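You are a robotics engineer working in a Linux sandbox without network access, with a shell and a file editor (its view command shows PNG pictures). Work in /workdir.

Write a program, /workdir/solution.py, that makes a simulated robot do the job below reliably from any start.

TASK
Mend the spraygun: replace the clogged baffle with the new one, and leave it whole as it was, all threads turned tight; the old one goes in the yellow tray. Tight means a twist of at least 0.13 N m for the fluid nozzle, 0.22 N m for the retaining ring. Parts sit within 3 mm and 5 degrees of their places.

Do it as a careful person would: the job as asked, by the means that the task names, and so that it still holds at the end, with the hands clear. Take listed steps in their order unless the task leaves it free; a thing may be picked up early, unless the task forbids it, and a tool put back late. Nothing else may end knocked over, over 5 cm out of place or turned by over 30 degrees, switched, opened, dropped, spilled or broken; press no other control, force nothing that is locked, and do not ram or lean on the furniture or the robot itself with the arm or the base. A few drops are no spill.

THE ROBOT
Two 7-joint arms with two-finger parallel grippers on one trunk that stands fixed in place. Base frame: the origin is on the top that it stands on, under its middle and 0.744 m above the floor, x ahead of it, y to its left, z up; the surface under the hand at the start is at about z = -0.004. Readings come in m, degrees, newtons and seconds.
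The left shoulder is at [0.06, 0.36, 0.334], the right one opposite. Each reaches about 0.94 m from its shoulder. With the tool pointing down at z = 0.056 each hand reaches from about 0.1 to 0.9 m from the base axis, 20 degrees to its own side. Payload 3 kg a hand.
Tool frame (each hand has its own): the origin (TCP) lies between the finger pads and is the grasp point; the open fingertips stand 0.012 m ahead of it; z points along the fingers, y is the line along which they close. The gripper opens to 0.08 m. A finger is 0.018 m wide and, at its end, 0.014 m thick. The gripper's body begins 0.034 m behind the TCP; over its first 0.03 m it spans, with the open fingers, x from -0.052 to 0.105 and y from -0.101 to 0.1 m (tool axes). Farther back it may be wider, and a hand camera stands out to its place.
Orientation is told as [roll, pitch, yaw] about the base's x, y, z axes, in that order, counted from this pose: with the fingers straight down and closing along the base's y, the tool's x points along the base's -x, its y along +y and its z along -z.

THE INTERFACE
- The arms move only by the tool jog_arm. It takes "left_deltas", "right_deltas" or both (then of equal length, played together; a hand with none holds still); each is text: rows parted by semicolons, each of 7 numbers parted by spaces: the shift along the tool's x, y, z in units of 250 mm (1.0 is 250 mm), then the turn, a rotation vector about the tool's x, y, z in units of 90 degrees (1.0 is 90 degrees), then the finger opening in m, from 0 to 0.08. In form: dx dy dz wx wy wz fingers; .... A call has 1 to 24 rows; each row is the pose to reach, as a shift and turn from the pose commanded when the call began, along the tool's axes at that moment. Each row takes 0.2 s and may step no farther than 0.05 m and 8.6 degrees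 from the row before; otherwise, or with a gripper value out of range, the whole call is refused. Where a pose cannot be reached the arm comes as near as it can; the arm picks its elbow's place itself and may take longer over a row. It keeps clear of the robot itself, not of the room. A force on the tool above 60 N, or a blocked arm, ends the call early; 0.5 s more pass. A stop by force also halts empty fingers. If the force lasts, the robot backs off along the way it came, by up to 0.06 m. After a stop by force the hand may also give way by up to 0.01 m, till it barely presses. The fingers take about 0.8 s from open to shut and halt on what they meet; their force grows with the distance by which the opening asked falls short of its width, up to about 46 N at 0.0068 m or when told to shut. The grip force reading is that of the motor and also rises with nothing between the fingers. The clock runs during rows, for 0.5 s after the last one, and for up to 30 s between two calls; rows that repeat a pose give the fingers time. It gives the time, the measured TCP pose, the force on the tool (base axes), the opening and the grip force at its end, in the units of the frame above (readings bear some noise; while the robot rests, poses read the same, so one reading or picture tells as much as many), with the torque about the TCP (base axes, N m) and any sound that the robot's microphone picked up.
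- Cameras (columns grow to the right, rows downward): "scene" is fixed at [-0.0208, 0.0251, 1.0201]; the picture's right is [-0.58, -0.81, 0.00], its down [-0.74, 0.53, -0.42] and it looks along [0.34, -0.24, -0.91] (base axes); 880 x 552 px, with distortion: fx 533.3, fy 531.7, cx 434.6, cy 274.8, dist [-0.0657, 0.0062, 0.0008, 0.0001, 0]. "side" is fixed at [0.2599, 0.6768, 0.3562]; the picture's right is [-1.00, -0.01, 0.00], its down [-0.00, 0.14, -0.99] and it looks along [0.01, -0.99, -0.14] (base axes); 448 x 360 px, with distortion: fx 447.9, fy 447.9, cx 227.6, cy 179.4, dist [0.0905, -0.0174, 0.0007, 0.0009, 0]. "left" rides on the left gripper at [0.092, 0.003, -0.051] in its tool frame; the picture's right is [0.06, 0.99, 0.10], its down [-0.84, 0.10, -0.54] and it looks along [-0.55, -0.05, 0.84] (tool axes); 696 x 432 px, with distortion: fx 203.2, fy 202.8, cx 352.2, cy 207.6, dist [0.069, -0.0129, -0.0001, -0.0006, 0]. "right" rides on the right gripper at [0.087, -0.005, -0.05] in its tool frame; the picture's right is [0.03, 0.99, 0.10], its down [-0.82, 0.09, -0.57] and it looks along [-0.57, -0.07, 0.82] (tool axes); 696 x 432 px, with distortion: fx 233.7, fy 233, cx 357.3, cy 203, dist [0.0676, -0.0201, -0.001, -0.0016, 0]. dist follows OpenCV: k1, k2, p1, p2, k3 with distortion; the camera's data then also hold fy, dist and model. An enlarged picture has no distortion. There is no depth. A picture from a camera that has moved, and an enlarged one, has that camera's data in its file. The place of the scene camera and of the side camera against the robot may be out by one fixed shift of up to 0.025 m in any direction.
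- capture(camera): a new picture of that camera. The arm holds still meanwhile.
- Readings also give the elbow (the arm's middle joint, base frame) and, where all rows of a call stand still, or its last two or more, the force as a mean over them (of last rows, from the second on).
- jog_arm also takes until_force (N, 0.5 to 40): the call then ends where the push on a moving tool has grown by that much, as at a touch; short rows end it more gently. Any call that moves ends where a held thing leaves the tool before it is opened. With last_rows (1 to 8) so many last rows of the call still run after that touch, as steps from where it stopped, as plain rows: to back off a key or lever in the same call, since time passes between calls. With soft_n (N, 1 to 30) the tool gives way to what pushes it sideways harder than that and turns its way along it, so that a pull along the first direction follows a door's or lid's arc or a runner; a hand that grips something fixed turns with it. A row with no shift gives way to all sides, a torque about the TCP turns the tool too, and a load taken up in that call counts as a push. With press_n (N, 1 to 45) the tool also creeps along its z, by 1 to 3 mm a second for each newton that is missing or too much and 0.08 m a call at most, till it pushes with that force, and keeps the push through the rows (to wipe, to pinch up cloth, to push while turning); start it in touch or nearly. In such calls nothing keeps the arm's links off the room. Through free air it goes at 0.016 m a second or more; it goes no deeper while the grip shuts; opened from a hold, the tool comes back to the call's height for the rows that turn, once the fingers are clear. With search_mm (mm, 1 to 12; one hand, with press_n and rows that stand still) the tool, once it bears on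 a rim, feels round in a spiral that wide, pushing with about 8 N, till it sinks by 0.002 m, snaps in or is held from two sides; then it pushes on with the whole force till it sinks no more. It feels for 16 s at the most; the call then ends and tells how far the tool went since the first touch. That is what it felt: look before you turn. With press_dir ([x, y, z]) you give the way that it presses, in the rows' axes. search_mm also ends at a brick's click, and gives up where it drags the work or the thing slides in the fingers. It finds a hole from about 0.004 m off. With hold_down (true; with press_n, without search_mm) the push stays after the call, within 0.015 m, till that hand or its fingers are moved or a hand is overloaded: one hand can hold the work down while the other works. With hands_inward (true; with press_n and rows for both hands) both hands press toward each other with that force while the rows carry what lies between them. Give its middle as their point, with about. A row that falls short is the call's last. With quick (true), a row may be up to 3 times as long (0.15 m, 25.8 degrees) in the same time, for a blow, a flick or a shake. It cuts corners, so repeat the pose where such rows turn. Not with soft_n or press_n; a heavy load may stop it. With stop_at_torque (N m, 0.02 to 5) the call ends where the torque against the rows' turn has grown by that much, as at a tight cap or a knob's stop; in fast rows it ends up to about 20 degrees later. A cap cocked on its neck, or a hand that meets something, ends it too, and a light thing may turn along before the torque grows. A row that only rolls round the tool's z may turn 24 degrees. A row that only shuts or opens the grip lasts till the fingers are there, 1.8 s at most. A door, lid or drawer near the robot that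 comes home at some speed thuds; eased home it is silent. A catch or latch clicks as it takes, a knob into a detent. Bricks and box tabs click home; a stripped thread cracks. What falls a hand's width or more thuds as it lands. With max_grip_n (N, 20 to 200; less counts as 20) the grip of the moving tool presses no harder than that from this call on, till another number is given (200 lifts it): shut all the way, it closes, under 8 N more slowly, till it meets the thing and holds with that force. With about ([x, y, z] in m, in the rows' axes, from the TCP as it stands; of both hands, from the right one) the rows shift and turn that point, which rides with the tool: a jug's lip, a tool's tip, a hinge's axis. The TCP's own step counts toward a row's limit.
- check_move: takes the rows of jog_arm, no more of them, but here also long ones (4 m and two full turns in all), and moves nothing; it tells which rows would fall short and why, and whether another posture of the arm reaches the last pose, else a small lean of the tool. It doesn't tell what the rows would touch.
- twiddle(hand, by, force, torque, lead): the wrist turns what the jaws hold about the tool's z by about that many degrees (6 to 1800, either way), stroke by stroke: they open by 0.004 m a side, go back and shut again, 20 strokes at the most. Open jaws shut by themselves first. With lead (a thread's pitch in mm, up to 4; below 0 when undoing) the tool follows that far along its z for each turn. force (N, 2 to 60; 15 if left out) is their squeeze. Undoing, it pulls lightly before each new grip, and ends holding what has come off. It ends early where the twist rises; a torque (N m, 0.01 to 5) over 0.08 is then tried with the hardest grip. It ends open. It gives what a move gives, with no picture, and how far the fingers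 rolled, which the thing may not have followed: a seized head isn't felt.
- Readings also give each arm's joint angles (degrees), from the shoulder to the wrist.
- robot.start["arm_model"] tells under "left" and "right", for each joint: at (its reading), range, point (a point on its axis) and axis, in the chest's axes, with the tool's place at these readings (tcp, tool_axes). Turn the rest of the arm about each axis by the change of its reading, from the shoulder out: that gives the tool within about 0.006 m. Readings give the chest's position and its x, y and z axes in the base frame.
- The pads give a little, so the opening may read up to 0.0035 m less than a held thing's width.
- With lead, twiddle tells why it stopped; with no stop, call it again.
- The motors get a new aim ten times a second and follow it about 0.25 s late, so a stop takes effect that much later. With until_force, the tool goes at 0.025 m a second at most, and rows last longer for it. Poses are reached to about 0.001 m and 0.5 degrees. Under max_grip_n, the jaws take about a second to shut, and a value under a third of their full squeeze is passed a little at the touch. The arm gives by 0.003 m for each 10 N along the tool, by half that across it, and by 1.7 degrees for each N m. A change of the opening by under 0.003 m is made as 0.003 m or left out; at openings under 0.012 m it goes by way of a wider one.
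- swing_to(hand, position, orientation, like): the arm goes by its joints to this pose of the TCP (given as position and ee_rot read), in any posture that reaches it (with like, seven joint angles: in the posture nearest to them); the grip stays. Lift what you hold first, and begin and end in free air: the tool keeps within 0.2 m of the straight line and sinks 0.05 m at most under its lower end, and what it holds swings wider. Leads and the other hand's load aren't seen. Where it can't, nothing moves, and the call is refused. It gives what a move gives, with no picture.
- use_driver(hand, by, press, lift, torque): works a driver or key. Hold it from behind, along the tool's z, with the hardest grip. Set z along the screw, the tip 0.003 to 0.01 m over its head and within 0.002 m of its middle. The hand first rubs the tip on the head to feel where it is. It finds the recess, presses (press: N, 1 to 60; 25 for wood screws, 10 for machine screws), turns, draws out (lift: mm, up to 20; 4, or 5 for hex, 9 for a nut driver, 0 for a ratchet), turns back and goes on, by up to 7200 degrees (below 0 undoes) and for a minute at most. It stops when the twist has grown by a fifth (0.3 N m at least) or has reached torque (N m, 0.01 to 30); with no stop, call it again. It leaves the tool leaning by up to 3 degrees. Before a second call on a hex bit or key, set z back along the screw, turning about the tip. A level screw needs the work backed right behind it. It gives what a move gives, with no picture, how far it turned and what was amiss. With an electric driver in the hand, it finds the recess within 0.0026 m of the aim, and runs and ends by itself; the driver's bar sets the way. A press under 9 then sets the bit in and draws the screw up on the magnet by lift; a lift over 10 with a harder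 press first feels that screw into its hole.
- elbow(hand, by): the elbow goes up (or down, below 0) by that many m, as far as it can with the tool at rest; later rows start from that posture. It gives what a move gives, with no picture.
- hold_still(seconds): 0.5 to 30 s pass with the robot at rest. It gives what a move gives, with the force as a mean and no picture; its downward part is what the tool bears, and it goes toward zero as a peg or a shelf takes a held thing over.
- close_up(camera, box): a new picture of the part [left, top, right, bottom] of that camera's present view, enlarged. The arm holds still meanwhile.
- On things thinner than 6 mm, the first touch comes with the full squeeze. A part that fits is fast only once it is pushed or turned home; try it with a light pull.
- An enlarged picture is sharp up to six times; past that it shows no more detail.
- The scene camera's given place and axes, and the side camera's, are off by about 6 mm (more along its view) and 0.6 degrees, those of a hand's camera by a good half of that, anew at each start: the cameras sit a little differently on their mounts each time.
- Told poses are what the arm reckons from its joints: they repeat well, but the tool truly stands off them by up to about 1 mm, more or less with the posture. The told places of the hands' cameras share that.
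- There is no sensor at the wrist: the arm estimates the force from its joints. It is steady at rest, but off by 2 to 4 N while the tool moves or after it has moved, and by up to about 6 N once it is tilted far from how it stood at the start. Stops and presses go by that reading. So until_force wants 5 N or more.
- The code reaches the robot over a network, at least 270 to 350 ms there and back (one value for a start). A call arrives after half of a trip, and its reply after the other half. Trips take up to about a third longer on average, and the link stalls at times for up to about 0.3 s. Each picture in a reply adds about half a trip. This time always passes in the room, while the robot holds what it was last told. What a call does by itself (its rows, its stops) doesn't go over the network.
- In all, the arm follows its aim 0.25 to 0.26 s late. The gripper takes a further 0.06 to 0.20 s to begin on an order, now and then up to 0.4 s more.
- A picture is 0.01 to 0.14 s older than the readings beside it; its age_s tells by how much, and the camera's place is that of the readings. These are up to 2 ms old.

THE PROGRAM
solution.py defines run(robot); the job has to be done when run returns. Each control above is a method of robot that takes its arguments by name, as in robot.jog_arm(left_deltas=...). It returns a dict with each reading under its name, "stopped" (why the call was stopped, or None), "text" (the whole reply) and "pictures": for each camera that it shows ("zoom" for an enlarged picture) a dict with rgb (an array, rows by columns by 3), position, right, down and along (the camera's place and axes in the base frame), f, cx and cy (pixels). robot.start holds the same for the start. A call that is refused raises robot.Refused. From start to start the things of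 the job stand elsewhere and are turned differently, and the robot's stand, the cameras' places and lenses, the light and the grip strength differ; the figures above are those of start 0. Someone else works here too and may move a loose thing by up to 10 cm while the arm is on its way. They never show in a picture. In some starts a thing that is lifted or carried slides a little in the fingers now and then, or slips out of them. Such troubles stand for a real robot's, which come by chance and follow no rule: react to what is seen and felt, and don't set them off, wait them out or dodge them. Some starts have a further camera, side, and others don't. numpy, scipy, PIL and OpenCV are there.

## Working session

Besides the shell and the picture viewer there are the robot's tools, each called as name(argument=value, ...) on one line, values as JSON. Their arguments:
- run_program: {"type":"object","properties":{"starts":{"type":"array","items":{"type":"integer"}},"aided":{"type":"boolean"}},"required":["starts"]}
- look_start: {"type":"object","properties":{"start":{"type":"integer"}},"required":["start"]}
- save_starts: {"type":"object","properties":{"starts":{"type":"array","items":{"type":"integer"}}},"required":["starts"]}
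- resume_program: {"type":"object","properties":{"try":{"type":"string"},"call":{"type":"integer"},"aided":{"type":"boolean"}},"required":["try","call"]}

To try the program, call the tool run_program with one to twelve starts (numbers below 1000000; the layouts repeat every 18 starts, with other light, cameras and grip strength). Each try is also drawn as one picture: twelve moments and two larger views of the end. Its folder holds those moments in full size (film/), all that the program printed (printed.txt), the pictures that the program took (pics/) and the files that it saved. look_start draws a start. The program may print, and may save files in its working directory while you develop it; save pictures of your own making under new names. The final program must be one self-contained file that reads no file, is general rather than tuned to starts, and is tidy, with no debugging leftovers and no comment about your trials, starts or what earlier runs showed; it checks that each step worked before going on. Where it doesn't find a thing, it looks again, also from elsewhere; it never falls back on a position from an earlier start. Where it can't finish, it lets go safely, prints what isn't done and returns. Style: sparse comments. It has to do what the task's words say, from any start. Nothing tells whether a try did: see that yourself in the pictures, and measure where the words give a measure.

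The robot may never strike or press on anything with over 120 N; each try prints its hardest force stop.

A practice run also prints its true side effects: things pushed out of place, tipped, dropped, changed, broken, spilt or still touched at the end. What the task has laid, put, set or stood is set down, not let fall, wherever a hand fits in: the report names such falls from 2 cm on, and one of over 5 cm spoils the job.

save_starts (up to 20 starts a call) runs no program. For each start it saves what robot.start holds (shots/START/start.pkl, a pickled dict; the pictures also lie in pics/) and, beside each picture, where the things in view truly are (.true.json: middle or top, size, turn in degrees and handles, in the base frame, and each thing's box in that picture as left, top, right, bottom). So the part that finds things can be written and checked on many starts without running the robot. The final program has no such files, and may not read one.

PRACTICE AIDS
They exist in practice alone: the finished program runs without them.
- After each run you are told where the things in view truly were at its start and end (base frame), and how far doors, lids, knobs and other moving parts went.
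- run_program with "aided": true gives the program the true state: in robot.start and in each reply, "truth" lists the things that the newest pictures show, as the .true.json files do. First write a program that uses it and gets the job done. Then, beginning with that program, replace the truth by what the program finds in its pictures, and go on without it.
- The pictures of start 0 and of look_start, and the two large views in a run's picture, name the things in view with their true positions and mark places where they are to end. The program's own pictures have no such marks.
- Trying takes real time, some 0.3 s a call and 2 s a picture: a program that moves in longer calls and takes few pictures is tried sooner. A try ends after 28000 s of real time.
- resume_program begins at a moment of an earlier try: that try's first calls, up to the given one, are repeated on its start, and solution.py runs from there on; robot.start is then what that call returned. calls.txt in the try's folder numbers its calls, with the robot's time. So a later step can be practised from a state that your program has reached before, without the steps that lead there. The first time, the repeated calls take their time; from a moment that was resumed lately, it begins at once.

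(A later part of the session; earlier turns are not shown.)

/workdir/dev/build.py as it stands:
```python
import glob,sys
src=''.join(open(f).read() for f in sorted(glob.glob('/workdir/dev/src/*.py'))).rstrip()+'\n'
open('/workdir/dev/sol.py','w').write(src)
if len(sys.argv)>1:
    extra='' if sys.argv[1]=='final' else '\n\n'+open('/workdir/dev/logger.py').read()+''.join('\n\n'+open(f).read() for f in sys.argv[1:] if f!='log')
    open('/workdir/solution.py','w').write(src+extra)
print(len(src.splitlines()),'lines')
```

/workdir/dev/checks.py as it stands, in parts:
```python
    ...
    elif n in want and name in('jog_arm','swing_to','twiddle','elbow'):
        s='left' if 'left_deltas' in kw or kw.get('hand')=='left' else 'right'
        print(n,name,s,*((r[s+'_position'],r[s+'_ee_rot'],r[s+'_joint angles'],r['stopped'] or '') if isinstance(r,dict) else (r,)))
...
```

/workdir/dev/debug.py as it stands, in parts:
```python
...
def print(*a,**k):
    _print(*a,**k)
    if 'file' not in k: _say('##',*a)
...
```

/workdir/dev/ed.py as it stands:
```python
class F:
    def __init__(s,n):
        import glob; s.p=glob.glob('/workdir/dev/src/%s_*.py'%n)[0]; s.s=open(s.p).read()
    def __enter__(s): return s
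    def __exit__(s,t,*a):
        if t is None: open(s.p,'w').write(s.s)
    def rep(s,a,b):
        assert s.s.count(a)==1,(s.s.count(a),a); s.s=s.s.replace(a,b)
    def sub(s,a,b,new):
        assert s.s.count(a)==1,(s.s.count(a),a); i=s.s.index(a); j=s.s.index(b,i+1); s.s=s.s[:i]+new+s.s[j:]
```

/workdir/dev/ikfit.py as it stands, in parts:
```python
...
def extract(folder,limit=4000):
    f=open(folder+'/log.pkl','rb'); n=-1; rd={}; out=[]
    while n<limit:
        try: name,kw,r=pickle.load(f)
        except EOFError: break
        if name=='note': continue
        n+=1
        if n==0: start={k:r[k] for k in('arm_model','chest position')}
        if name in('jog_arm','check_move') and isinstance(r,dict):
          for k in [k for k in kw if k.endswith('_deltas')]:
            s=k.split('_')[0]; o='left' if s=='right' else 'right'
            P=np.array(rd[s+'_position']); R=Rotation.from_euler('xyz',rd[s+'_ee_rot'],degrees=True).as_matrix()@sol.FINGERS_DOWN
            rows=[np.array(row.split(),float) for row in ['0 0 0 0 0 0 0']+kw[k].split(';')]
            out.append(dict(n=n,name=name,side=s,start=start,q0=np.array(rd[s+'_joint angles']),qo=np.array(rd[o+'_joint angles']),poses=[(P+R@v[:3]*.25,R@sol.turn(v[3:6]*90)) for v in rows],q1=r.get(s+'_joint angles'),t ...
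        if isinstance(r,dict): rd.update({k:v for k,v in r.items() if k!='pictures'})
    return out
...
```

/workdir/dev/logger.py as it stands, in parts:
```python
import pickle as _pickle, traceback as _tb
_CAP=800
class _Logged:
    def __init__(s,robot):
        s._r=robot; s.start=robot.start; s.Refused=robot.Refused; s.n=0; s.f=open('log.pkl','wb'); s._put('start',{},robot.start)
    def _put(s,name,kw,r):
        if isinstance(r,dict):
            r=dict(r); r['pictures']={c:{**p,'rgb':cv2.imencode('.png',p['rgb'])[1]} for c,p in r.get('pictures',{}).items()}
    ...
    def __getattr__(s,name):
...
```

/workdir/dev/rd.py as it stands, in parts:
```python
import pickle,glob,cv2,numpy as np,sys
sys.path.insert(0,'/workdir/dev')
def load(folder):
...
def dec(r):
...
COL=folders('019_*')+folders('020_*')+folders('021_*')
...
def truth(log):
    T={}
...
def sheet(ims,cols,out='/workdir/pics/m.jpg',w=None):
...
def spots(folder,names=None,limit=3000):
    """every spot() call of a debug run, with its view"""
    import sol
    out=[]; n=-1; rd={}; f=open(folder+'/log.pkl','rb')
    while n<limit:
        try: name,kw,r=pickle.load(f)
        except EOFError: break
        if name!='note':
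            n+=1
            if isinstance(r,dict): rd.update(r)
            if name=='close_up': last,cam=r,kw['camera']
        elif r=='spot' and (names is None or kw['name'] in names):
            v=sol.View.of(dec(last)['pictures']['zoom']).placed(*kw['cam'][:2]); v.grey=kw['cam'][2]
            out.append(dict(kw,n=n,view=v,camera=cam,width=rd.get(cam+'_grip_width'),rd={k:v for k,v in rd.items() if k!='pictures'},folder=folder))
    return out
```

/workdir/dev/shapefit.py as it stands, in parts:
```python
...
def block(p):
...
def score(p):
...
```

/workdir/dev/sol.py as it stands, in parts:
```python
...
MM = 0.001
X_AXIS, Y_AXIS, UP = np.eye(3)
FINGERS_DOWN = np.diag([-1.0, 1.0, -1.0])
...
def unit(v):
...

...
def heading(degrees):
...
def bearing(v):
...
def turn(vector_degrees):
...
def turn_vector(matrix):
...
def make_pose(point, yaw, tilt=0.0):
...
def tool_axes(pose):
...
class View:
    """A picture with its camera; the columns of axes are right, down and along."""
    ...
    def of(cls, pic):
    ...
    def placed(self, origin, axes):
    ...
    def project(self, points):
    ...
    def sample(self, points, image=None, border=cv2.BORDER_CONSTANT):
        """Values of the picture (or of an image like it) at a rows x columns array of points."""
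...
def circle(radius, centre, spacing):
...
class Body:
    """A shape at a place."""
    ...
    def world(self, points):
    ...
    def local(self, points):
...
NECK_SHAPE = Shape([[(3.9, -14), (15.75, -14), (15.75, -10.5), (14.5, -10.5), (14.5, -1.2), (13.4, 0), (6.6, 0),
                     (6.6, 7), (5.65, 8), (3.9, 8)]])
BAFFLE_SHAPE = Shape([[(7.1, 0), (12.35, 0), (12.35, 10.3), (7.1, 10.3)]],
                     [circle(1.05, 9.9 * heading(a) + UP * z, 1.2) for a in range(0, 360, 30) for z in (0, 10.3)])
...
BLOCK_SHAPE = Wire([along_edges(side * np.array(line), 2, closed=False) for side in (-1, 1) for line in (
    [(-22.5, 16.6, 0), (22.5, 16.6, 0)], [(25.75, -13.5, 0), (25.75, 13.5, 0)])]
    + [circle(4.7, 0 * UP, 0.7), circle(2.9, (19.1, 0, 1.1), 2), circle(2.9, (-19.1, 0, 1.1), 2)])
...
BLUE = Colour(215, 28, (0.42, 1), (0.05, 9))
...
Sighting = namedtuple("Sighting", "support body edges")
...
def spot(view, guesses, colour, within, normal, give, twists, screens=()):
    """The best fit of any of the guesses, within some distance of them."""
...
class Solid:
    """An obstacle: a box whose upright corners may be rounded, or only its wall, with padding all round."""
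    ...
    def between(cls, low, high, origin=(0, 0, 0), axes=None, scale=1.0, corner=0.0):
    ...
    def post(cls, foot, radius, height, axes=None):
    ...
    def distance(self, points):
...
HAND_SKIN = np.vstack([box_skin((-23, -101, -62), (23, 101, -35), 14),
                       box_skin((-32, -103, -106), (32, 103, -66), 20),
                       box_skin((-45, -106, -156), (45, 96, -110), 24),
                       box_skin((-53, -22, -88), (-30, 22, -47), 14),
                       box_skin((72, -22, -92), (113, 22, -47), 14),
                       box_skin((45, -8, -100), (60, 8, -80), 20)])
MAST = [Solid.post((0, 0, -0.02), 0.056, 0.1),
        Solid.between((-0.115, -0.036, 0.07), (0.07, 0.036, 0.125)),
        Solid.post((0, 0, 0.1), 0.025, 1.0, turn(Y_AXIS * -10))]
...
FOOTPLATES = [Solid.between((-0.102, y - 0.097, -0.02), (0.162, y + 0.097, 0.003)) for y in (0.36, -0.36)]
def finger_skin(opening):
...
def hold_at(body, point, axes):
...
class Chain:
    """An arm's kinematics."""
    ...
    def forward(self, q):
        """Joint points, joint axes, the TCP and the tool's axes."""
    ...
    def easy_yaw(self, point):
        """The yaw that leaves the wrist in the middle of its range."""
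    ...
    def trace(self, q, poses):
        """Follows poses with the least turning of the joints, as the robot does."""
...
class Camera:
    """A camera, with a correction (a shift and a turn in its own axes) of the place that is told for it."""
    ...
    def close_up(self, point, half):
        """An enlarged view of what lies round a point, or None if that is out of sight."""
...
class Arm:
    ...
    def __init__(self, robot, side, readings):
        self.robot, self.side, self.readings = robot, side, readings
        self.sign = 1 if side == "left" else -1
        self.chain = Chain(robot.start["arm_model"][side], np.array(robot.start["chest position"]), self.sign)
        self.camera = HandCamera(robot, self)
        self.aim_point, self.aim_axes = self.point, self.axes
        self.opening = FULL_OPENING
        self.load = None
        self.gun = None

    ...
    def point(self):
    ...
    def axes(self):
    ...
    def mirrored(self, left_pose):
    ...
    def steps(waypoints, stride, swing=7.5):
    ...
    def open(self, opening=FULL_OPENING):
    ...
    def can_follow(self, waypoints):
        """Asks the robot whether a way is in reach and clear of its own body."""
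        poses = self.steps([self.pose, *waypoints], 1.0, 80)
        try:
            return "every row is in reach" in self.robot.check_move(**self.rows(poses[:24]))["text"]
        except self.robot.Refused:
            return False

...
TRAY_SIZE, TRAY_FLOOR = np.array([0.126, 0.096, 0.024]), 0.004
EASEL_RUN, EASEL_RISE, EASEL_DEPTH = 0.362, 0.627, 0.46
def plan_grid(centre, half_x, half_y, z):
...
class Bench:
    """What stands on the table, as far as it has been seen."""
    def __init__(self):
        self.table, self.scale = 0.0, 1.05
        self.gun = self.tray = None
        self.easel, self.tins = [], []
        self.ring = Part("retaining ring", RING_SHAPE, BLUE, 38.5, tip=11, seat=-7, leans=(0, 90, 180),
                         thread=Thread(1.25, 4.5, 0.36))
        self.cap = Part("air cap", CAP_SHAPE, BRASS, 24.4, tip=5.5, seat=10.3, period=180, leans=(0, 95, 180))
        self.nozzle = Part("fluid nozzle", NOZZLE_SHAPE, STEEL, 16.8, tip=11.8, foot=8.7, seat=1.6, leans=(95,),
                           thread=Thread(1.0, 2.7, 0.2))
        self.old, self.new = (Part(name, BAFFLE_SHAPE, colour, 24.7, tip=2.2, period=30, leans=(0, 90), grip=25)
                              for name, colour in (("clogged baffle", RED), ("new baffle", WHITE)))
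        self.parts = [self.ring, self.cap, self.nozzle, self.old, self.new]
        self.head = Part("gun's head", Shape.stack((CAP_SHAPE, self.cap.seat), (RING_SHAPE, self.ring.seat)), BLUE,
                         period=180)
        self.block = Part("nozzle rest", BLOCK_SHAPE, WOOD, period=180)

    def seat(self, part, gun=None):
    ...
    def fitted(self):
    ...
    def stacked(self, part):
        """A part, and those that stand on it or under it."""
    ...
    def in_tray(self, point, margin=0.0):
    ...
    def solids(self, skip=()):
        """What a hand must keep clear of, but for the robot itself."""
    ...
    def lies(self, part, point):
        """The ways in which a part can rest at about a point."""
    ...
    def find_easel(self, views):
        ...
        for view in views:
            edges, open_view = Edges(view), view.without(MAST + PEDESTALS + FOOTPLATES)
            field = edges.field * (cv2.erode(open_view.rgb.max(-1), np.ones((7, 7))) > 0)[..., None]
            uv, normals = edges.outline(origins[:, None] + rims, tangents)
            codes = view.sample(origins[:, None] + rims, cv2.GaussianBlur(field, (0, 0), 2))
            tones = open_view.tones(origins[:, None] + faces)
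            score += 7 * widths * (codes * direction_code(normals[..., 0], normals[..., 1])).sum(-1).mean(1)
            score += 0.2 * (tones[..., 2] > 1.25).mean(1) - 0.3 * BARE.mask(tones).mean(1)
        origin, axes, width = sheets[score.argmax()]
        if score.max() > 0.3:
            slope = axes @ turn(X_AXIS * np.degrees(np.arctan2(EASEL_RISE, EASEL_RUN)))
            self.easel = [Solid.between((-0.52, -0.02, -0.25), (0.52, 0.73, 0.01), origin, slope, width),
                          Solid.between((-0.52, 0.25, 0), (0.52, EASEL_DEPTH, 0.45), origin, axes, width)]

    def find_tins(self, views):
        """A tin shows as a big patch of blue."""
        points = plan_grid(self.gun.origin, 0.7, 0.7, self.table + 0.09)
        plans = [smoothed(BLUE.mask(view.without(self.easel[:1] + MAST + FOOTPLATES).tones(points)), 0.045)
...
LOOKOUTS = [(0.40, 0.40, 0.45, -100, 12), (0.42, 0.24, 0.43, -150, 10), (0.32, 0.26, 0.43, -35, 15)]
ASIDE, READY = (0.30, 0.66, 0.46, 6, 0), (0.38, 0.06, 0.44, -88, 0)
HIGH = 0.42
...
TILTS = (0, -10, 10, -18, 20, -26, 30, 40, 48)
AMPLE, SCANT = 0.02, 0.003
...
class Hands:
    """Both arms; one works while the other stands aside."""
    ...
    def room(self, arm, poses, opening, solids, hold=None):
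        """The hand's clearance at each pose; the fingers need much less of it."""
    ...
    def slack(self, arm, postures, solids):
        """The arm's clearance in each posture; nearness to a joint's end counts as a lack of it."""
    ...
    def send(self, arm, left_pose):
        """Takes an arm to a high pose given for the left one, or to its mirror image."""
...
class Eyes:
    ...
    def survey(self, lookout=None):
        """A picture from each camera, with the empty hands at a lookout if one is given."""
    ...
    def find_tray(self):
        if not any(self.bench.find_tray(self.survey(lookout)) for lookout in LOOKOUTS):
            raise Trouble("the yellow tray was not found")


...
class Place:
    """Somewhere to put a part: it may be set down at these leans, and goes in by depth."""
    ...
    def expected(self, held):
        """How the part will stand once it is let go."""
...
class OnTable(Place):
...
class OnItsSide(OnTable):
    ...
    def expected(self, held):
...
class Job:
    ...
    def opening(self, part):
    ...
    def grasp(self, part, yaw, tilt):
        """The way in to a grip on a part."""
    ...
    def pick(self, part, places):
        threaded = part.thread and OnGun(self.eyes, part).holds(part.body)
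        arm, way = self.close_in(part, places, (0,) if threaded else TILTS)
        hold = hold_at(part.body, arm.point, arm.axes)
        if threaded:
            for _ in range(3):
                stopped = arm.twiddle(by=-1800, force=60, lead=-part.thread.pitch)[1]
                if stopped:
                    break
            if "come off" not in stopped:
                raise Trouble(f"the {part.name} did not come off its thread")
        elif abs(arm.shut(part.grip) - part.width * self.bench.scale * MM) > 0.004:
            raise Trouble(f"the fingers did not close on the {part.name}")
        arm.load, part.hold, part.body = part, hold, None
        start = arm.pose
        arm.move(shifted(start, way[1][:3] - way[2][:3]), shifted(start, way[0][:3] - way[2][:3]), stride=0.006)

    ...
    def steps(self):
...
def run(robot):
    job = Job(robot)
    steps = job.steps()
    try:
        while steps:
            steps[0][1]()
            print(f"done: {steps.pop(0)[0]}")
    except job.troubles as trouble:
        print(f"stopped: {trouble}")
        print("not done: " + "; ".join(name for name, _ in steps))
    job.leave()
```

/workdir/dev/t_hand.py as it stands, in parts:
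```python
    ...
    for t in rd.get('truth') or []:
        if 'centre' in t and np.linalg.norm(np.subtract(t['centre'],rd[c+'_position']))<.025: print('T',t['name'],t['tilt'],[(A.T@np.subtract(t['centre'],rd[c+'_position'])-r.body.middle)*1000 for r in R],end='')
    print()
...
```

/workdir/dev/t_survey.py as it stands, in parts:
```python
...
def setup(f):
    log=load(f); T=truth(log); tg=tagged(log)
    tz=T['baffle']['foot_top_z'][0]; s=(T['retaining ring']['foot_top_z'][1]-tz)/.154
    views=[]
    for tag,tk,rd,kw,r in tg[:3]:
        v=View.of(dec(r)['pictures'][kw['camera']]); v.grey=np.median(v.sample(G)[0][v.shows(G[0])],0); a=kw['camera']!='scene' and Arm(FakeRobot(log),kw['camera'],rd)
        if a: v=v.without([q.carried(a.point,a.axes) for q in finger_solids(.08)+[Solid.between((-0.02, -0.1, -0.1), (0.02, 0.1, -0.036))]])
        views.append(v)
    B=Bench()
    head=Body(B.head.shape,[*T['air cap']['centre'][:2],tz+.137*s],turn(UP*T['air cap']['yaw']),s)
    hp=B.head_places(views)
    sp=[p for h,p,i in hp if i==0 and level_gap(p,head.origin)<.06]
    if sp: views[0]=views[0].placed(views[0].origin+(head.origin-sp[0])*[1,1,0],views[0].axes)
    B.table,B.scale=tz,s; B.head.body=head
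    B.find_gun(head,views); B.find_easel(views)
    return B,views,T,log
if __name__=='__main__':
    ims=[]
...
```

```bash
cd /workdir/dev; python3 - <<'E'
from ed import F
with F('d') as f:
    f.rep('''        rows = []
        for pose in poses:
            shift = self.aim_axes.T @ (pose[:3] - self.aim_point) / 0.25
            twist = turn_vector(self.aim_axes.T @ tool_axes(pose)) / 90
''','''        rows, twist = [], np.zeros(3)
        for pose in poses:
            shift = self.aim_axes.T @ (pose[:3] - self.aim_point) / 0.25
            short = turn_vector(self.aim_axes.T @ tool_axes(pose)) / 90
            twist = short + 4 * unit(short) * np.round((twist - short) @ unit(short) / 4)
''')
E
cat > mock.py <<'E'
import sys,json,glob,pickle,time; sys.path.insert(0,'/workdir/dev')
import sol; from sol import *
np.set_printoptions(precision=3,suppress=True,linewidth=220)
def things(n):
    T={}
    for f in glob.glob(f'/workdir/shots/{n}/pics/*.true.json')+glob.glob(f'/workdir/shots/{(n+18)%36}/pics/*.true.json'):
        for t in json.load(open(f))['things']:
            if t['name']!='yellow tray' or 'top' in t: T.setdefault(t['name'],t)
    if len({'leaflet','baffle','air cap','yellow tray','retaining ring'}-set(T)):
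        for k,t in pickle.load(open('/workdir/dev/truths.pkl','rb'))[n%18].items(): T.setdefault(k,t)
    return T
class Robot:
    class Refused(Exception): pass
    def __init__(s,n):
        s.start=pickle.load(open(f'/workdir/shots/{n}/start.pkl','rb')); s.n=0; s.checks=0; s.trace=[]
        s.ch={k:Chain(s.start['arm_model'][k],np.array(s.start['chest position']),g) for k,g in(('left',1),('right',-1))}
        s.q={k:np.array(s.start[k+'_joint angles']) for k in s.ch}; s.w={k:.08 for k in s.ch}; s.gf={k:0 for k in s.ch}
        s.p={k:s.ch[k].forward(s.q[k])[2:] for k in s.ch}; s.held=None; s.true={}
    def reply(s,stopped=None,**kw):
        r=dict(stopped=stopped,**kw)
        for k in s.ch:
            r.update({k+'_position':s.p[k][0],k+'_ee_rot':Rotation.from_matrix(s.p[k][1]@FINGERS_DOWN).as_euler('xyz',degrees=True),k+'_joint angles':s.q[k],k+'_grip_width':s.w[k],k+'_grip_force':s.gf[k]})
        return r
    def parse(s,kw):
        k='left' if 'left_deltas' in kw else 'right'; s.n+=1
        return k,np.array([[float(v) for v in r.split()] for r in kw[k+'_deltas'].split(';')])
    def topose(s,k,r):
        p,A=s.p[k]; p=p+A@r[:3]*.25; A=A@turn(r[3:6]*90)
        return make_pose(p,bearing(A[:,1])-90,np.degrees(np.arctan2(A[2,0],-A[2,2])))
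    def check_move(s,**kw):
        k,R=s.parse(kw); R=np.vstack([R[0]*0,R]); s.checks+=1
        P=[s.topose(k,a+(b-a)*t) for a,b in zip(R,R[1:]) for t in np.linspace(0,1,2+int(np.abs(b-a).max()*8))[1:]]
        return dict(text='every row is in reach' if min(t.spare for t in s.ch[k].trace(s.q[k],P))>0 else 'short')
    def grab(s,k):
        p,A=s.p[k]; c=[q for q,b in s.true.items() if q.width and np.linalg.norm(b.middle-p)<.03]
        q=min(c,key=lambda q:abs(q.width*s.scale*MM+.013-s.w[k])); s.held=(k,q,hold_at(s.true[q],p,A)); s.w[k]=q.width*s.scale*MM; s.gf[k]=30; s.picks+=1
    def jog_arm(s,until_force=None,**kw):
        k,R=s.parse(kw); stopped=None
        if R[-1,6]==0 and not s.gf[k]: s.grab(k)
        elif R[-1,6]>0:
            s.w[k]=R[-1,6]; s.gf[k]=0
            if s.held and s.held[0]==k: s.release(s.held[1]); s.held=None
        for P in [s.topose(k,r) for r in R]:
            t=s.ch[k].trace(s.q[k],[P,P])[-1]; s.q[k]=t.q; s.p[k]=(P[:3],tool_axes(P)); s.trace.append((k,P,t))
            if t.spare<-.5: print('  LIMIT',k,P,t.q.round())
            if s.held and s.held[0]==k:
                _,q,h=s.held; b=s.true[q]=Body(h.shape,P[:3]+tool_axes(P)@h.origin,tool_axes(P)@h.axes,h.scale)
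                if until_force and s.stop_z is not None and P[2]<s.stop_z: stopped='force'; break
                if s.drops.get(s.picks) is not None:
                    s.true[q]=s.drops.pop(s.picks)(q); s.held=None; s.w[k]=0; s.gf[k]=1; stopped='the held thing left the tool'; break
        return s.reply(stopped)
    def release(s,q):
        b=s.true[q]
        if b.lean<45: s.true[q]=Place(s.job.eyes,q).expected(b)
        else: s.true[q]=min(s.job.bench.lies(q,b.middle),key=lambda o:-o.axes[:,2]@b.axes[:,2])
    def swing_to(s,hand,position,orientation,like):
        s.n+=1; s.q[hand]=np.array(like); s.p[hand]=(np.array(position),Rotation.from_euler('xyz',orientation,degrees=True).as_matrix()@FINGERS_DOWN); return s.reply()
    def twiddle(s,hand,by,**kw):
        s.n+=1
        if by<0: s.grab(hand); return s.reply('come off')
        for q in s.job.bench.fitted(): s.true[q]=s.job.bench.seat(q)
        return s.reply('torque')
def make(n,jitter=0,seed=0):
    R=Robot(n); J=R.job=Job(R); B=J.bench; T=things(n); rng=np.random.default_rng(seed); R.picks=0; R.drops={}; R.stop_z=None
    tz=T['baffle']['foot_top_z'][0]; s=R.scale=(T['retaining ring']['foot_top_z'][1]-tz)/.154*1.005
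    B.table,B.scale=tz,s; o=[*T['air cap']['centre'][:2],tz+.137*s]; A=turn(UP*T['air cap']['yaw'])
    B.head.body=Body(B.head.shape,o,A,s); B.gun=Body(NECK_SHAPE,o,A,s)
    for a in J.hands.arms: a.gun=None if n%18==10 and a.side=='left' else Body(NECK_SHAPE,o,scale=s)
    for q in (B.old,B.nozzle,B.cap,B.ring): q.body=B.seat(q)
    B.new.body=Body(BAFFLE_SHAPE,[*(T['baffle']['centre'][:2]+rng.normal(0,1,2)*jitter),tz],scale=s)
    B.block.body=Body(BLOCK_SHAPE,[*(B.gun.origin+A@[-.163,.11,0])[:2],tz+.014*s],A,s)
    t=T['yellow tray']; B.tray=Solid([*t['top'][:2],tz+.012],TRAY_SIZE/2,turn(UP*t['yaw']),.012,wall=.006)
    L=T['leaflet']; ax=turn(UP*L['yaw']); w=L['size'][0]; origin=np.array([*L['centre'][:2],tz])-ax@[0,.23*w,0]
    B.set_easel(origin,ax,w)
    B.tins=[Solid.post([*(B.gun.origin+A@[-.38,.37,0])[:2],tz],.075,.14)]
    P=plan_grid(B.gun.origin,.3,.3,tz)[::8,::8].reshape(-1,3); E=J.eyes
    E.spots=P[(np.linalg.norm((P-o)[:,:2],axis=1)<.3)&(np.min([q.distance(P) for q in B.solids()+MAST+FOOTPLATES],0)>.03)&~np.array([B.in_tray(p) for p in P])]
    R.true={q:q.body for q in B.parts+[B.block]}
    def see(part,point,within): b=R.true[part]; return Sighting(.7*(np.linalg.norm(b.middle-point)<within+.01),b,None)
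    E.sight_loose=lambda cam,part,point,within:see(part,point,within)
    E.sight_on_gun=lambda arm,part:see(part,B.seat(part).middle,.01)
    E.look_in_hand=lambda arm:None
    for c in E.cameras: c.capture=lambda:None
    B.find_tray=lambda *a:True
    B.likely_places=lambda part,views:[(1,R.true[part].middle,0)]
    OnTable.confirm=lambda *a:None
    E.take_stock=lambda:E.survey(LOOKOUTS[0])
    low=J.lower
    def lower(arm,place,pose):
        R.stop_z=pose[2]+.0005; r=low(arm,place,pose); R.stop_z=None; R.log.append('>%s(%d,%d)'%(type(place).__name__+(place.rest.name[:3] if hasattr(place,'rest') else ''),*pose[3:])); return r
    J.lower=lower; R.log=[]
    rf=J.reach_for
    def reach(part,*a):
        r=rf(part,*a); R.log.append(' %s:%s(%d,%d)'%(part.name.split()[part in(B.ring,B.cap,B.nozzle)][:3],r[0].side[0],*r[1][-1][3:])); return r
    J.reach_for=reach
    return R,J,B
def play(R,J):
    said=[]; sol.print=lambda *a:said.append(str(a[0])); sol.Job=lambda r:J
    t=time.process_time(); sol.run(R); sol.Job=type(J)
    said=[x for x in said if not x.startswith(('done','not done'))]
    return not any(x.startswith('stopped') for x in said),list(dict.fromkeys(said)),time.process_time()-t
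if __name__=='__main__':
    for n in eval(sys.argv[1]):
        R,J,B=make(n); ok,said,t=play(R,J)
        print(n,'OK' if ok else 'FAIL','calls',R.n,R.checks,'fails',len(J.hands.failures),'cpu %.0f'%t,''.join(R.log),said[:2],flush=True)
E
python3 - <<'E'
from ed import F
with F('e') as f:
    f.rep('''        origin, axes, width = sheets[score.argmax()]
        if score.max() > 0.3:
            slope = axes @ turn(X_AXIS * np.degrees(np.arctan2(EASEL_RISE, EASEL_RUN)))
            self.easel = [Solid.between((-0.52, -0.02, -0.25), (0.52, 0.73, 0.01), origin, slope, width),
                          Solid.between((-0.52, 0.25, 0), (0.52, EASEL_DEPTH, 0.45), origin, axes, width)]
''','''        if score.max() > 0.3:
            self.set_easel(*sheets[score.argmax()])

    def set_easel(self, origin, axes, width):
        slope = axes @ turn(X_AXIS * np.degrees(np.arctan2(EASEL_RISE, EASEL_RUN)))
        self.easel = [Solid.between((-0.52, -0.02, -0.25), (0.52, 0.73, 0.01), origin, slope, width),
                      Solid.between((-0.52, 0.25, 0), (0.52, EASEL_DEPTH, 0.45), origin, axes, width)]
''')
from rd import *
import pickle
pickle.dump([truth(load(f)) for f in COL],open('truths.pkl','wb'))
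E
cd ..; python3 dev/build.py
cat > dev/t_grasp.py <<'E'
import sys; sys.path.insert(0,'/workdir/dev')
from mock import *
def table(J,part,tilts=TILTS):
    B,H=J.bench,J.hands; sol_=B.solids(B.stacked(part))
    for arm in H.arms:
        names='psbnBeeTt'+'x'*(len(sol_)-9)+'mmm'+'PPPPPPPP'+'O'*7; S=sol_+MAST+H.frame[arm]
        easy=round(arm.chain.easy_yaw(part.body.origin)/15)*15; yaws=easy+np.arange(-165,181,15)
        print(arm.side[0]+'   '+''.join('%5d'%y for y in yaws))
        for tilt in sorted(tilts):
            row='%4d'%tilt
            for yaw in yaws:
                way=J.grasp(part,yaw,tilt); r=H.room(arm,way,J.opening(part),sol_).min()
                if r<=SCANT:
                    pts=np.vstack([p[:3]+np.vstack([HAND_SKIN,finger_skin(J.opening(part))])@tool_axes(p).T for p in way])
                    d=[s.distance(pts).min() for s in S]; row+='%5s'%((names[np.argmin(d)] if min(d)<=SCANT else '_')+('%d'%(r*1000) if r>-.012 else ''))
                else:
                    po=arm.chain.trace(H.ready[arm],arm.steps([arm.mirrored(READY),way[0]],.1,35)+way)[-3:]; sl=H.slack(arm,po,sol_).min()
                    row+='%5s'%('[%d]'%(min(sl,r)*1000) if sl>SCANT else 'j' if min(p.spare for p in po)<-1.5 else 'a%d'%(sl*1000))
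            print(row)
if __name__=='__main__':
    for n in eval(sys.argv[1]):
        R,J,B=make(n); print('==',n); part=getattr(B,sys.argv[2])
        if part is B.new: B.ring.body=B.cap.body=None
        table(J,part,TILTS if part is B.new else (0,))
E
python3 dev/t_grasp.py "[2,7,11]" new; python3 dev/t_grasp.py "[10]" ring
```

```text
1984 lines
== 2
l    -270 -255 -240 -225 -210 -195 -180 -165 -150 -135 -120 -105  -90  -75  -60  -45  -30  -15    0   15   30   45   60   75
 -26    b    b    s    s    s    s   b0  b-1  b-4  b-5    b    b    b    b    b    b    b    s    s    s    b    b    s    s
 -18    b    b    b    s    s    s  b-8 b-10    b    b    b    b    b    b    b    b    b    s    s    s    b    b    s    s
 -10    b    b    b    s    s    s    b    b    b    b    b    b    b    b    b    b    s    s    s    b    b    b    s    s
   0    b    b    b    b    s    s    s    b    b    b    b    b    b    b    b    b    s    s    b    b    b    b    s    s
  10    b    b    b    b    s    s    s    b    b    b    b    b    b    b    b    s    s    s    b    b    b    b    b    b
  20    b    b    b    b    b    s    s    s    b    b    b    b    b    b    b    s    s    s    b    b    b    b    b    b
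  30    b    b    b    b    b    s    s    s    b    b    b    b    b    b    s    s    s    s    b    b    b    b    b    b
  40    b    b    b    b    b    s    s    s    s    s    s    s    s    s    s    s    s s-11  b-8  n-9 b-11 b-11    n    b
  48    b    b    b    b    b    b    s    s    s    s    s    s    s    s    s    s    s  s-5  n-3    e  b-3  b-9    b    b
r     -60  -45  -30  -15    0   15   30   45   60   75   90  105  120  135  150  165  180  195  210  225  240  255  270  285
 -26    b    b    b    s    s    s    b    b    s    s    b    b    s    s    s    s   b0  b-1  b-4  b-5    b    b    b    b
 -18    b    b    b    s    s    s    b    b    s    s    b    b    b    s    s    s  b-8 b-10    b    b    b    b    b    b
 -10    b    b    s    s    s    b    b    b    s    s    b    b    b    s    s    s    b    b    b    b    b    b    b    b
   0    b    b    s    s    b    b    b    b    s    s    b    b    b    b    s    s    s    b    b    b    b    b    b    b
  10    b    s    s    s    b    b    b    b    b    b    b    b    b    b    s    s    s    b    b    b    b    b    b    b
  20    b    s    s    s    b    b    b    b    b    b    b    b    b    b    b    s    s    s    b    b    b    b    b    b
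  30    s    s    s    s    b    b    b    b    b    b    b    b    b    b    b    s    s    s    b    b    b    b    b    b
  40    s    s    s s-11  b-8  n-9 b-11 b-11    n    b    b    b    b    b    b    s    s    s    s    s    s    s    s    s
  48    s    s    s  s-5  n-3    e  b-3  b-9    b    b    b    b    b    b    b    b    s    s    s    s    s    s    s    s
== 7
l    -285 -270 -255 -240 -225 -210 -195 -180 -165 -150 -135 -120 -105  -90  -75  -60  -45  -30  -15    0   15   30   45   60
 -26    P    P    P    P    P    P    b    b  b-3    b    b    b    b    b    P    P    P    P    P    P    P    P    P    P
 -18    P    P    P    P    P    P    P  b-8  a-2    b    b    b  b-3    b    P    P    P    P    P    P    P    P    P    P
 -10    P    P    P    P    P    P    P   P0   P0    b    b  b-9   P0    P    P    P    P    P    P    P    P    P    P    P
   0    P    P    P    P    P    P    P    P P-10 P-10 P-10 P-10 P-10    P    P    P    P    P    P    P    P    P    P    P
  10    P    P    P    P    P    P    P    P    P    P    P    P    P    P    P    P    P    P    P  P-3    P    P    P    P
  20    P  P-9    P    P    P    P    P    P    P    P    P    P    P    P    P    P    P    P    b    b    P    P    P    P
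  30  b-9    b    P    P    P    P    P    P    P    P    P    P    P    P    P    P    P    P    b    b    P    P    P    P
  40    b    b    P    P    P    P    P    P    P    P    P    P    P    P    P    P    P    P    b    b    b    b    b    b
  48    b    b    P    P    P    P    P    P    P    P    P    P    P    P    P    P    P    P    b    b    b    b    b    b
r     -75  -60  -45  -30  -15    0   15   30   45   60   75   90  105  120  135  150  165  180  195  210  225  240  255  270
 -26    P    P    P    P    P    P    P    P    P    P    P    P    P    P    P    P    b    b  b-3    b    b    b    b    b
 -18    P    P    P    P    P    P    P    P    P    P    P    P    P    P    P    P    P  b-8    j    b    b    b  b-3    b
 -10    P    P    P    P    P    P    P    P    P    P    P    P    P    P    P    P    P   P0   P0    b    b  b-9   P0    P
   0    P    P    P    P    P    P    P    P    P    P    P    P    P    P    P    P    P    P P-10 P-10 P-10 P-10 P-10    P
  10    P    P    P    P    P  P-3    P    P    P    P    P    P    P    P    P    P    P    P    P    P    P    P    P    P
  20    P    P    P    P    b    b    P    P    P    P    P  P-9    P    P    P    P    P    P    P    P    P    P    P    P
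  30    P    P    P    P    b    b    P    P    P    P  b-9    b    P    P    P    P    P    P    P    P    P    P    P    P
  40    P    P    P    P    b    b    b    b    b    b    b    b    P    P    P    P    P    P    P    P    P    P    P    P
  48    P    P    P    P    b    b    b    b    b    b    b    b    P    P    P    P    P    P    P    P    P    P    P    P
== 11
l    -255 -240 -225 -210 -195 -180 -165 -150 -135 -120 -105  -90  -75  -60  -45  -30  -15    0   15   30   45   60   75   90
 -26    b    b    s    b    b   s0  t-2  t-2   t1  [3]  t-2   t0   b0  b-2    b    b    b    b    b    b    b    s    s    s
 -18    b    b    b    b    b  s-2  b-4  b-4  b-1  b-2  b-4  b-6   b0  b-6    b    b    b    b    b    b    b    s    s    s
 -10    b    b    b    b    b  b-6  b-6 b-11  b-7  b-6 b-10  b-6  b-6    b    b    b    b    b    b    b    b    s    s    s
   0    b    b    b    b    b    b    b    b    b    b    b    b    b    b    b    b    b    b    b b-10    b    b    b    b
  10  b-6    b    b    b    b    b    b    b    b    b    b    b    b    b    b    b    b  b-6  b-6    b    b    b    b  b-9
  20   b2  b-5    b    b    b    b    b    b    b    b    b    b    b    b    b    b    b  s-2  b-8    b    b    b    b  b-8
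  30   b0  b-1    b    b    b    b    b    b    b    b    b    b    b    b    s    b    b   s0  b-8    b    b    b    b  b-8
  40   b0  b-6 b-11    b    b    b    b    s    s    b    b    b    b    s    s    b  b-8  [3]  b-6    b    b    b    b  b-7
  48   t0  b-8 b-10    b    b    b    b    s    s    s    s    s    s    s    s    b b-11   t0  b-5  b-6  b-4  b-3  b-5  b-6
r     -75  -60  -45  -30  -15    0   15   30   45   60   75   90  105  120  135  150  165  180  195  210  225  240  255  270
 -26   b0  b-2    b    b    b    b    b    b    b    s    s    s    b    b    s    b    b   s0  t-2  t-2   t1  [3]  t-2   t0
 -18   b0  b-6    b    b    b    b    b    b    b    s    s    s    b    b    b    b    b  s-2  b-4  b-4  b-1  b-2  b-4  b-6
 -10  b-6    b    b    b    b    b    b    b    b    s    s    s    b    b    b    b    b  b-6  b-6 b-11  b-7  b-6 b-10  b-6
   0    b    b    b    b    b    b    b b-10    b    b    b    b    b    b    b    b    b    b    b    b    b    b    b    b
  10    b    b    b    b    b  b-6  b-6    b    b    b    b  b-9  b-6    b    b    b    b    b    b    b    b    b    b    b
  20    b    b    b    b    b  s-2  b-8    b    b    b    b  b-8   b2  b-5    b    b    b    b    b    b    b    b    b    b
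  30    b    b    s    b    b   s0  b-8    b    b    b    b  b-8   b0  b-1    b    b    b    b    b    b    b    b    b    b
  40    b    s    s    b  b-8  [3]  b-6    b    b    b    b  b-7   b0  b-6 b-11    b    b    b    b    s    s    b    b    b
  48    s    s    s    b b-11   t0  b-5  b-6  b-4  b-3  b-5  b-6   t0  b-8 b-10    b    b    b    b    s    s    s    s    s
== 10
l    -300 -285 -270 -255 -240 -225 -210 -195 -180 -165 -150 -135 -120 -105  -90  -75  -60  -45  -30  -15    0   15   30   45
   0   m2 a-37 a-37 a-37 a-37 a-38 a-38 a-38 a-38 a-38   m1 a-39   m2   m1 a-39 a-40  m-5  m-5  m-6 a-41 a-42 a-42   m1    j
r     -30  -15    0   15   30   45   60   75   90  105  120  135  150  165  180  195  210  225  240  255  270  285  300  315
   0  m-6    j    j    j   m1    j   m2    j    j    j    j    j    j    j    j    j   m1    j   m2   m1    j    j  m-5  m-5
```

```bash
cd /workdir && cat > /tmp/t.py <<'E'
import sys; sys.path.insert(0,'/workdir/dev')
from mock import *
from rd import sheet
for n in range(36):
    R,J,B=make(n)
    if 'side' in R.start['pictures']:
        v=View.of(R.start['pictures']['side']); print(n,B.gun.local(v.origin).round(),v.project(B.gun.world([50,0,-60])).round(),end=' | ')
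E
python3 /tmp/t.py
```

```text
0 [-649.   -5.  221.] [207. 291.] | 1 [-439. -316.  334.] [159. 304.] | 2 [-516. -555.  454.] [210. 233.] | 3 [-825.  560.  417.] [220. 220.] | 4 [ 780. -341.  333.] [190. 205.] | 5 [-988. -961.  419.] [174. 232.] | 6 [-868. -951.  319.] [201. 227.] | 7 [-392. -621.  306.] [149. 253.] | 8 [-344. -672.  199.] [163. 244.] | 9 [-293. -475.  730.] [137. 296.] | 10 [-591. -657.  379.] [152. 224.] | 11 [-579. -256.  278.] [167. 264.] | 12 [-1127.  -665.   422.] [191. 236.] | 13 [ 861. -205.  220.] [222. 204.] | 14 [-563. -170.  377.] [302. 279.] | 15 [ -808. -1095.   441.] [187. 219.] | 16 [-357. -610.  399.] [186. 253.] | 17 [-567.  131.  376.] [220. 251.] | 18 [-727.  -47.  283.] [229. 280.] | 19 [-735. -433.  360.] [183. 260.] | 20 [ -747. -1212.   733.] [219. 220.] | 21 [-631.   -5.  418.] [267. 257.] | 22 [ 851. -141.  284.] [218. 196.] | 23 [-450. -449.  375.] [228. 260.] | 24 [-834. -910.  484.] [195. 232.] | 25 [-359. -629.  316.] [170. 253.] | 26 [-656. -783.  363.] [191. 229.] | 27 [-437. -641.  331.] [204. 252.] | 28 [-675. -518.  290.] [157. 253.] | 29 [ 579. -601.  209.] [240. 219.] | 30 [-814. -415.  379.] [173. 240.] | 31 [1447. -427.  628.] [218. 187.] | 32 [-555.   78.  372.] [226. 232.] | 33 [-399. -465.  329.] [155. 276.] | 34 [-361. -645.  231.] [155. 279.] | 35 [-943.  -44.  343.] [288. 250.] | 
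```

```bash
cd /workdir && cat > dev/collect3.py <<'E'
def run(robot):
    robot=_Logged(robot)
    T={t['name']:t for t in robot.start['truth']}
    c=np.array(T['air cap']['centre'])+heading(T['air cap']['yaw'])*0.055-UP*0.08
    hands=Hands(robot,Bench())
    for arm in hands.arms: hands.send(arm,LOOKOUTS[0]) if arm.point[2]>HIGH else None
    for name in ('side','scene'):
        Camera(robot,name).close_up(c,0.15)
E
python3 dev/build.py dev/collect3.py
```

```text
1984 lines
```

run_program(starts=[8,0,13], aided=true)

```text
start 8: the program ran to its end; ended at 6 s after 3 calls; force stops 0; side effects: none; picture: runs/027_start8/film.png
truly, at the start (base frame, m): baffle middle [0.289, -0.394, -0.002], turned -169.0 degrees; air cap middle [0.291, -0.095, 0.17], turned -90.0 degrees; retaining ring middle [0.291, -0.095, 0.147], turned -90.0 degrees; yellow tray top [0.114, -0.161, -0.004], turned 5.0 degrees; leaflet middle [0.477, -0.216, 0.123], turned -84.0 degrees
truly, at the end (base frame, m): baffle middle [0.289, -0.394, -0.002], turned -169.0 degrees; air cap middle [0.291, -0.095, 0.17], turned -90.0 degrees; fluid nozzle middle [0.291, -0.095, 0.16], turned 31.0 degrees; retaining ring middle [0.291, -0.095, 0.147], turned -90.0 degrees; yellow tray top [0.114, -0.161, -0.004], turned 5.0 degrees; leaflet middle [0.477, -0.216, 0.123], turned -84.0 degrees

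start 0: the program ran to its end; ended at 5 s after 3 calls; force stops 0; side effects: none; picture: runs/027_start0/film.png
truly, at the start (base frame, m): baffle middle [0.107, -0.232, 0.002], turned -63.0 degrees; air cap middle [0.299, 0.026, 0.159], turned -87.0 degrees; retaining ring middle [0.299, 0.026, 0.138], turned -87.0 degrees; yellow tray top [0.174, -0.162, 0.0], turned 98.0 degrees; leaflet middle [0.584, -0.147, 0.135], turned -100.0 degrees
truly, at the end (base frame, m): baffle middle [0.107, -0.232, 0.002], turned -63.0 degrees; air cap middle [0.299, 0.026, 0.159], turned -87.0 degrees; fluid nozzle middle [0.299, 0.026, 0.15], turned 149.0 degrees; retaining ring middle [0.299, 0.026, 0.138], turned -87.0 degrees; yellow tray top [0.174, -0.162, 0.0], turned 98.0 degrees; leaflet middle [0.584, -0.147, 0.135], turned -100.0 degrees

start 13: the program ran to its end; ended at 4 s after 3 calls; force stops 0; side effects: none; picture: runs/027_start13/film.png
truly, at the start (base frame, m): baffle middle [0.157, -0.221, 0.004], turned -143.0 degrees; air cap middle [0.117, -0.02, 0.179], turned -50.0 degrees; retaining ring middle [0.117, -0.02, 0.156], turned -50.0 degrees; yellow tray top [0.347, -0.317, 0.002], turned -42.0 degrees; leaflet middle [0.382, 0.1, 0.137], turned -44.0 degrees
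truly, at the end (base frame, m): baffle middle [0.157, -0.221, 0.004], turned -143.0 degrees; air cap middle [0.117, -0.02, 0.179], turned -50.0 degrees; fluid nozzle middle [0.117, -0.02, 0.169], turned -50.0 degrees; retaining ring middle [0.117, -0.02, 0.156], turned -50.0 degrees; yellow tray top [0.347, -0.317, 0.002], turned -42.0 degrees; leaflet middle [0.382, 0.1, 0.137], turned -44.0 degrees
```

```bash
cd /workdir && cat > /tmp/t.py <<'E'
import sys; sys.path.insert(0,'/workdir/dev')
from mock import *
from rd import *
def ortho(v,G,o,ex,ey,xr,yr,k=3.5):
    xs=np.arange(*xr,1/k); ys=np.arange(yr[1],yr[0],-1/k)
    P=G.world(np.array(o)+xs[None,:,None]*ex+ys[:,None,None]*ey-UP*137)
    im=(255*(v.sample(P)[...,::-1]/255.)**.6).astype('u1').copy()
    for x in range(-100,200,20):
        for y in range(-100,200,20): cv2.circle(im,(int((x-xr[0])*k),int((yr[1]-y)*k)),1,(0,0,255),-1)
        cv2.putText(im,str(x),(int((x-xr[0])*k)-8,10),0,.35,(0,0,255)); cv2.putText(im,str(x),(0,int((yr[1]-x)*k)+4),0,.35,(0,0,255))
    return im
ims=[]
for n,cam,mode in((8,0,'side'),(8,1,'top'),(0,0,'end'),(13,0,'end2')):
    log=load(f'runs/027_start{n}'); R,J,B=make(n)
    v=View.of(dec(log[-2+cam][2])['pictures']['zoom']); v.grey=np.median(v.rgb.reshape(-1,3),0)
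    s=spot(v,[B.head.body],BLUE,.04,v.axes[:,2],0,(0,0,0)); print(s.support,B.gun.local(v.origin)); v=v.placed(v.origin+B.head.body.origin-s.body.origin,v.axes)
    if mode=='side': ims.append(ortho(v,B.gun,(0,0,0),X_AXIS,UP,(-85,190),(-20,170)))
    elif mode=='top': ims.append(ortho(v,B.gun,(0,0,90),X_AXIS,Y_AXIS,(-85,190),(-95,95)))
    else: ims.append(ortho(v,B.gun,(0 if mode=='end' else 90,0,0),Y_AXIS,UP,(-85,85),(-20,170)))
sheet(ims,2)
E
python3 /tmp/t.py
```

```text
0.50734514 [-344.138 -671.949  199.294]
0.5472811 [  34.113 -301.542  804.111]
0.53168195 [-648.711   -4.961  221.408]
0.45393717 [ 860.943 -204.672  220.277]
```

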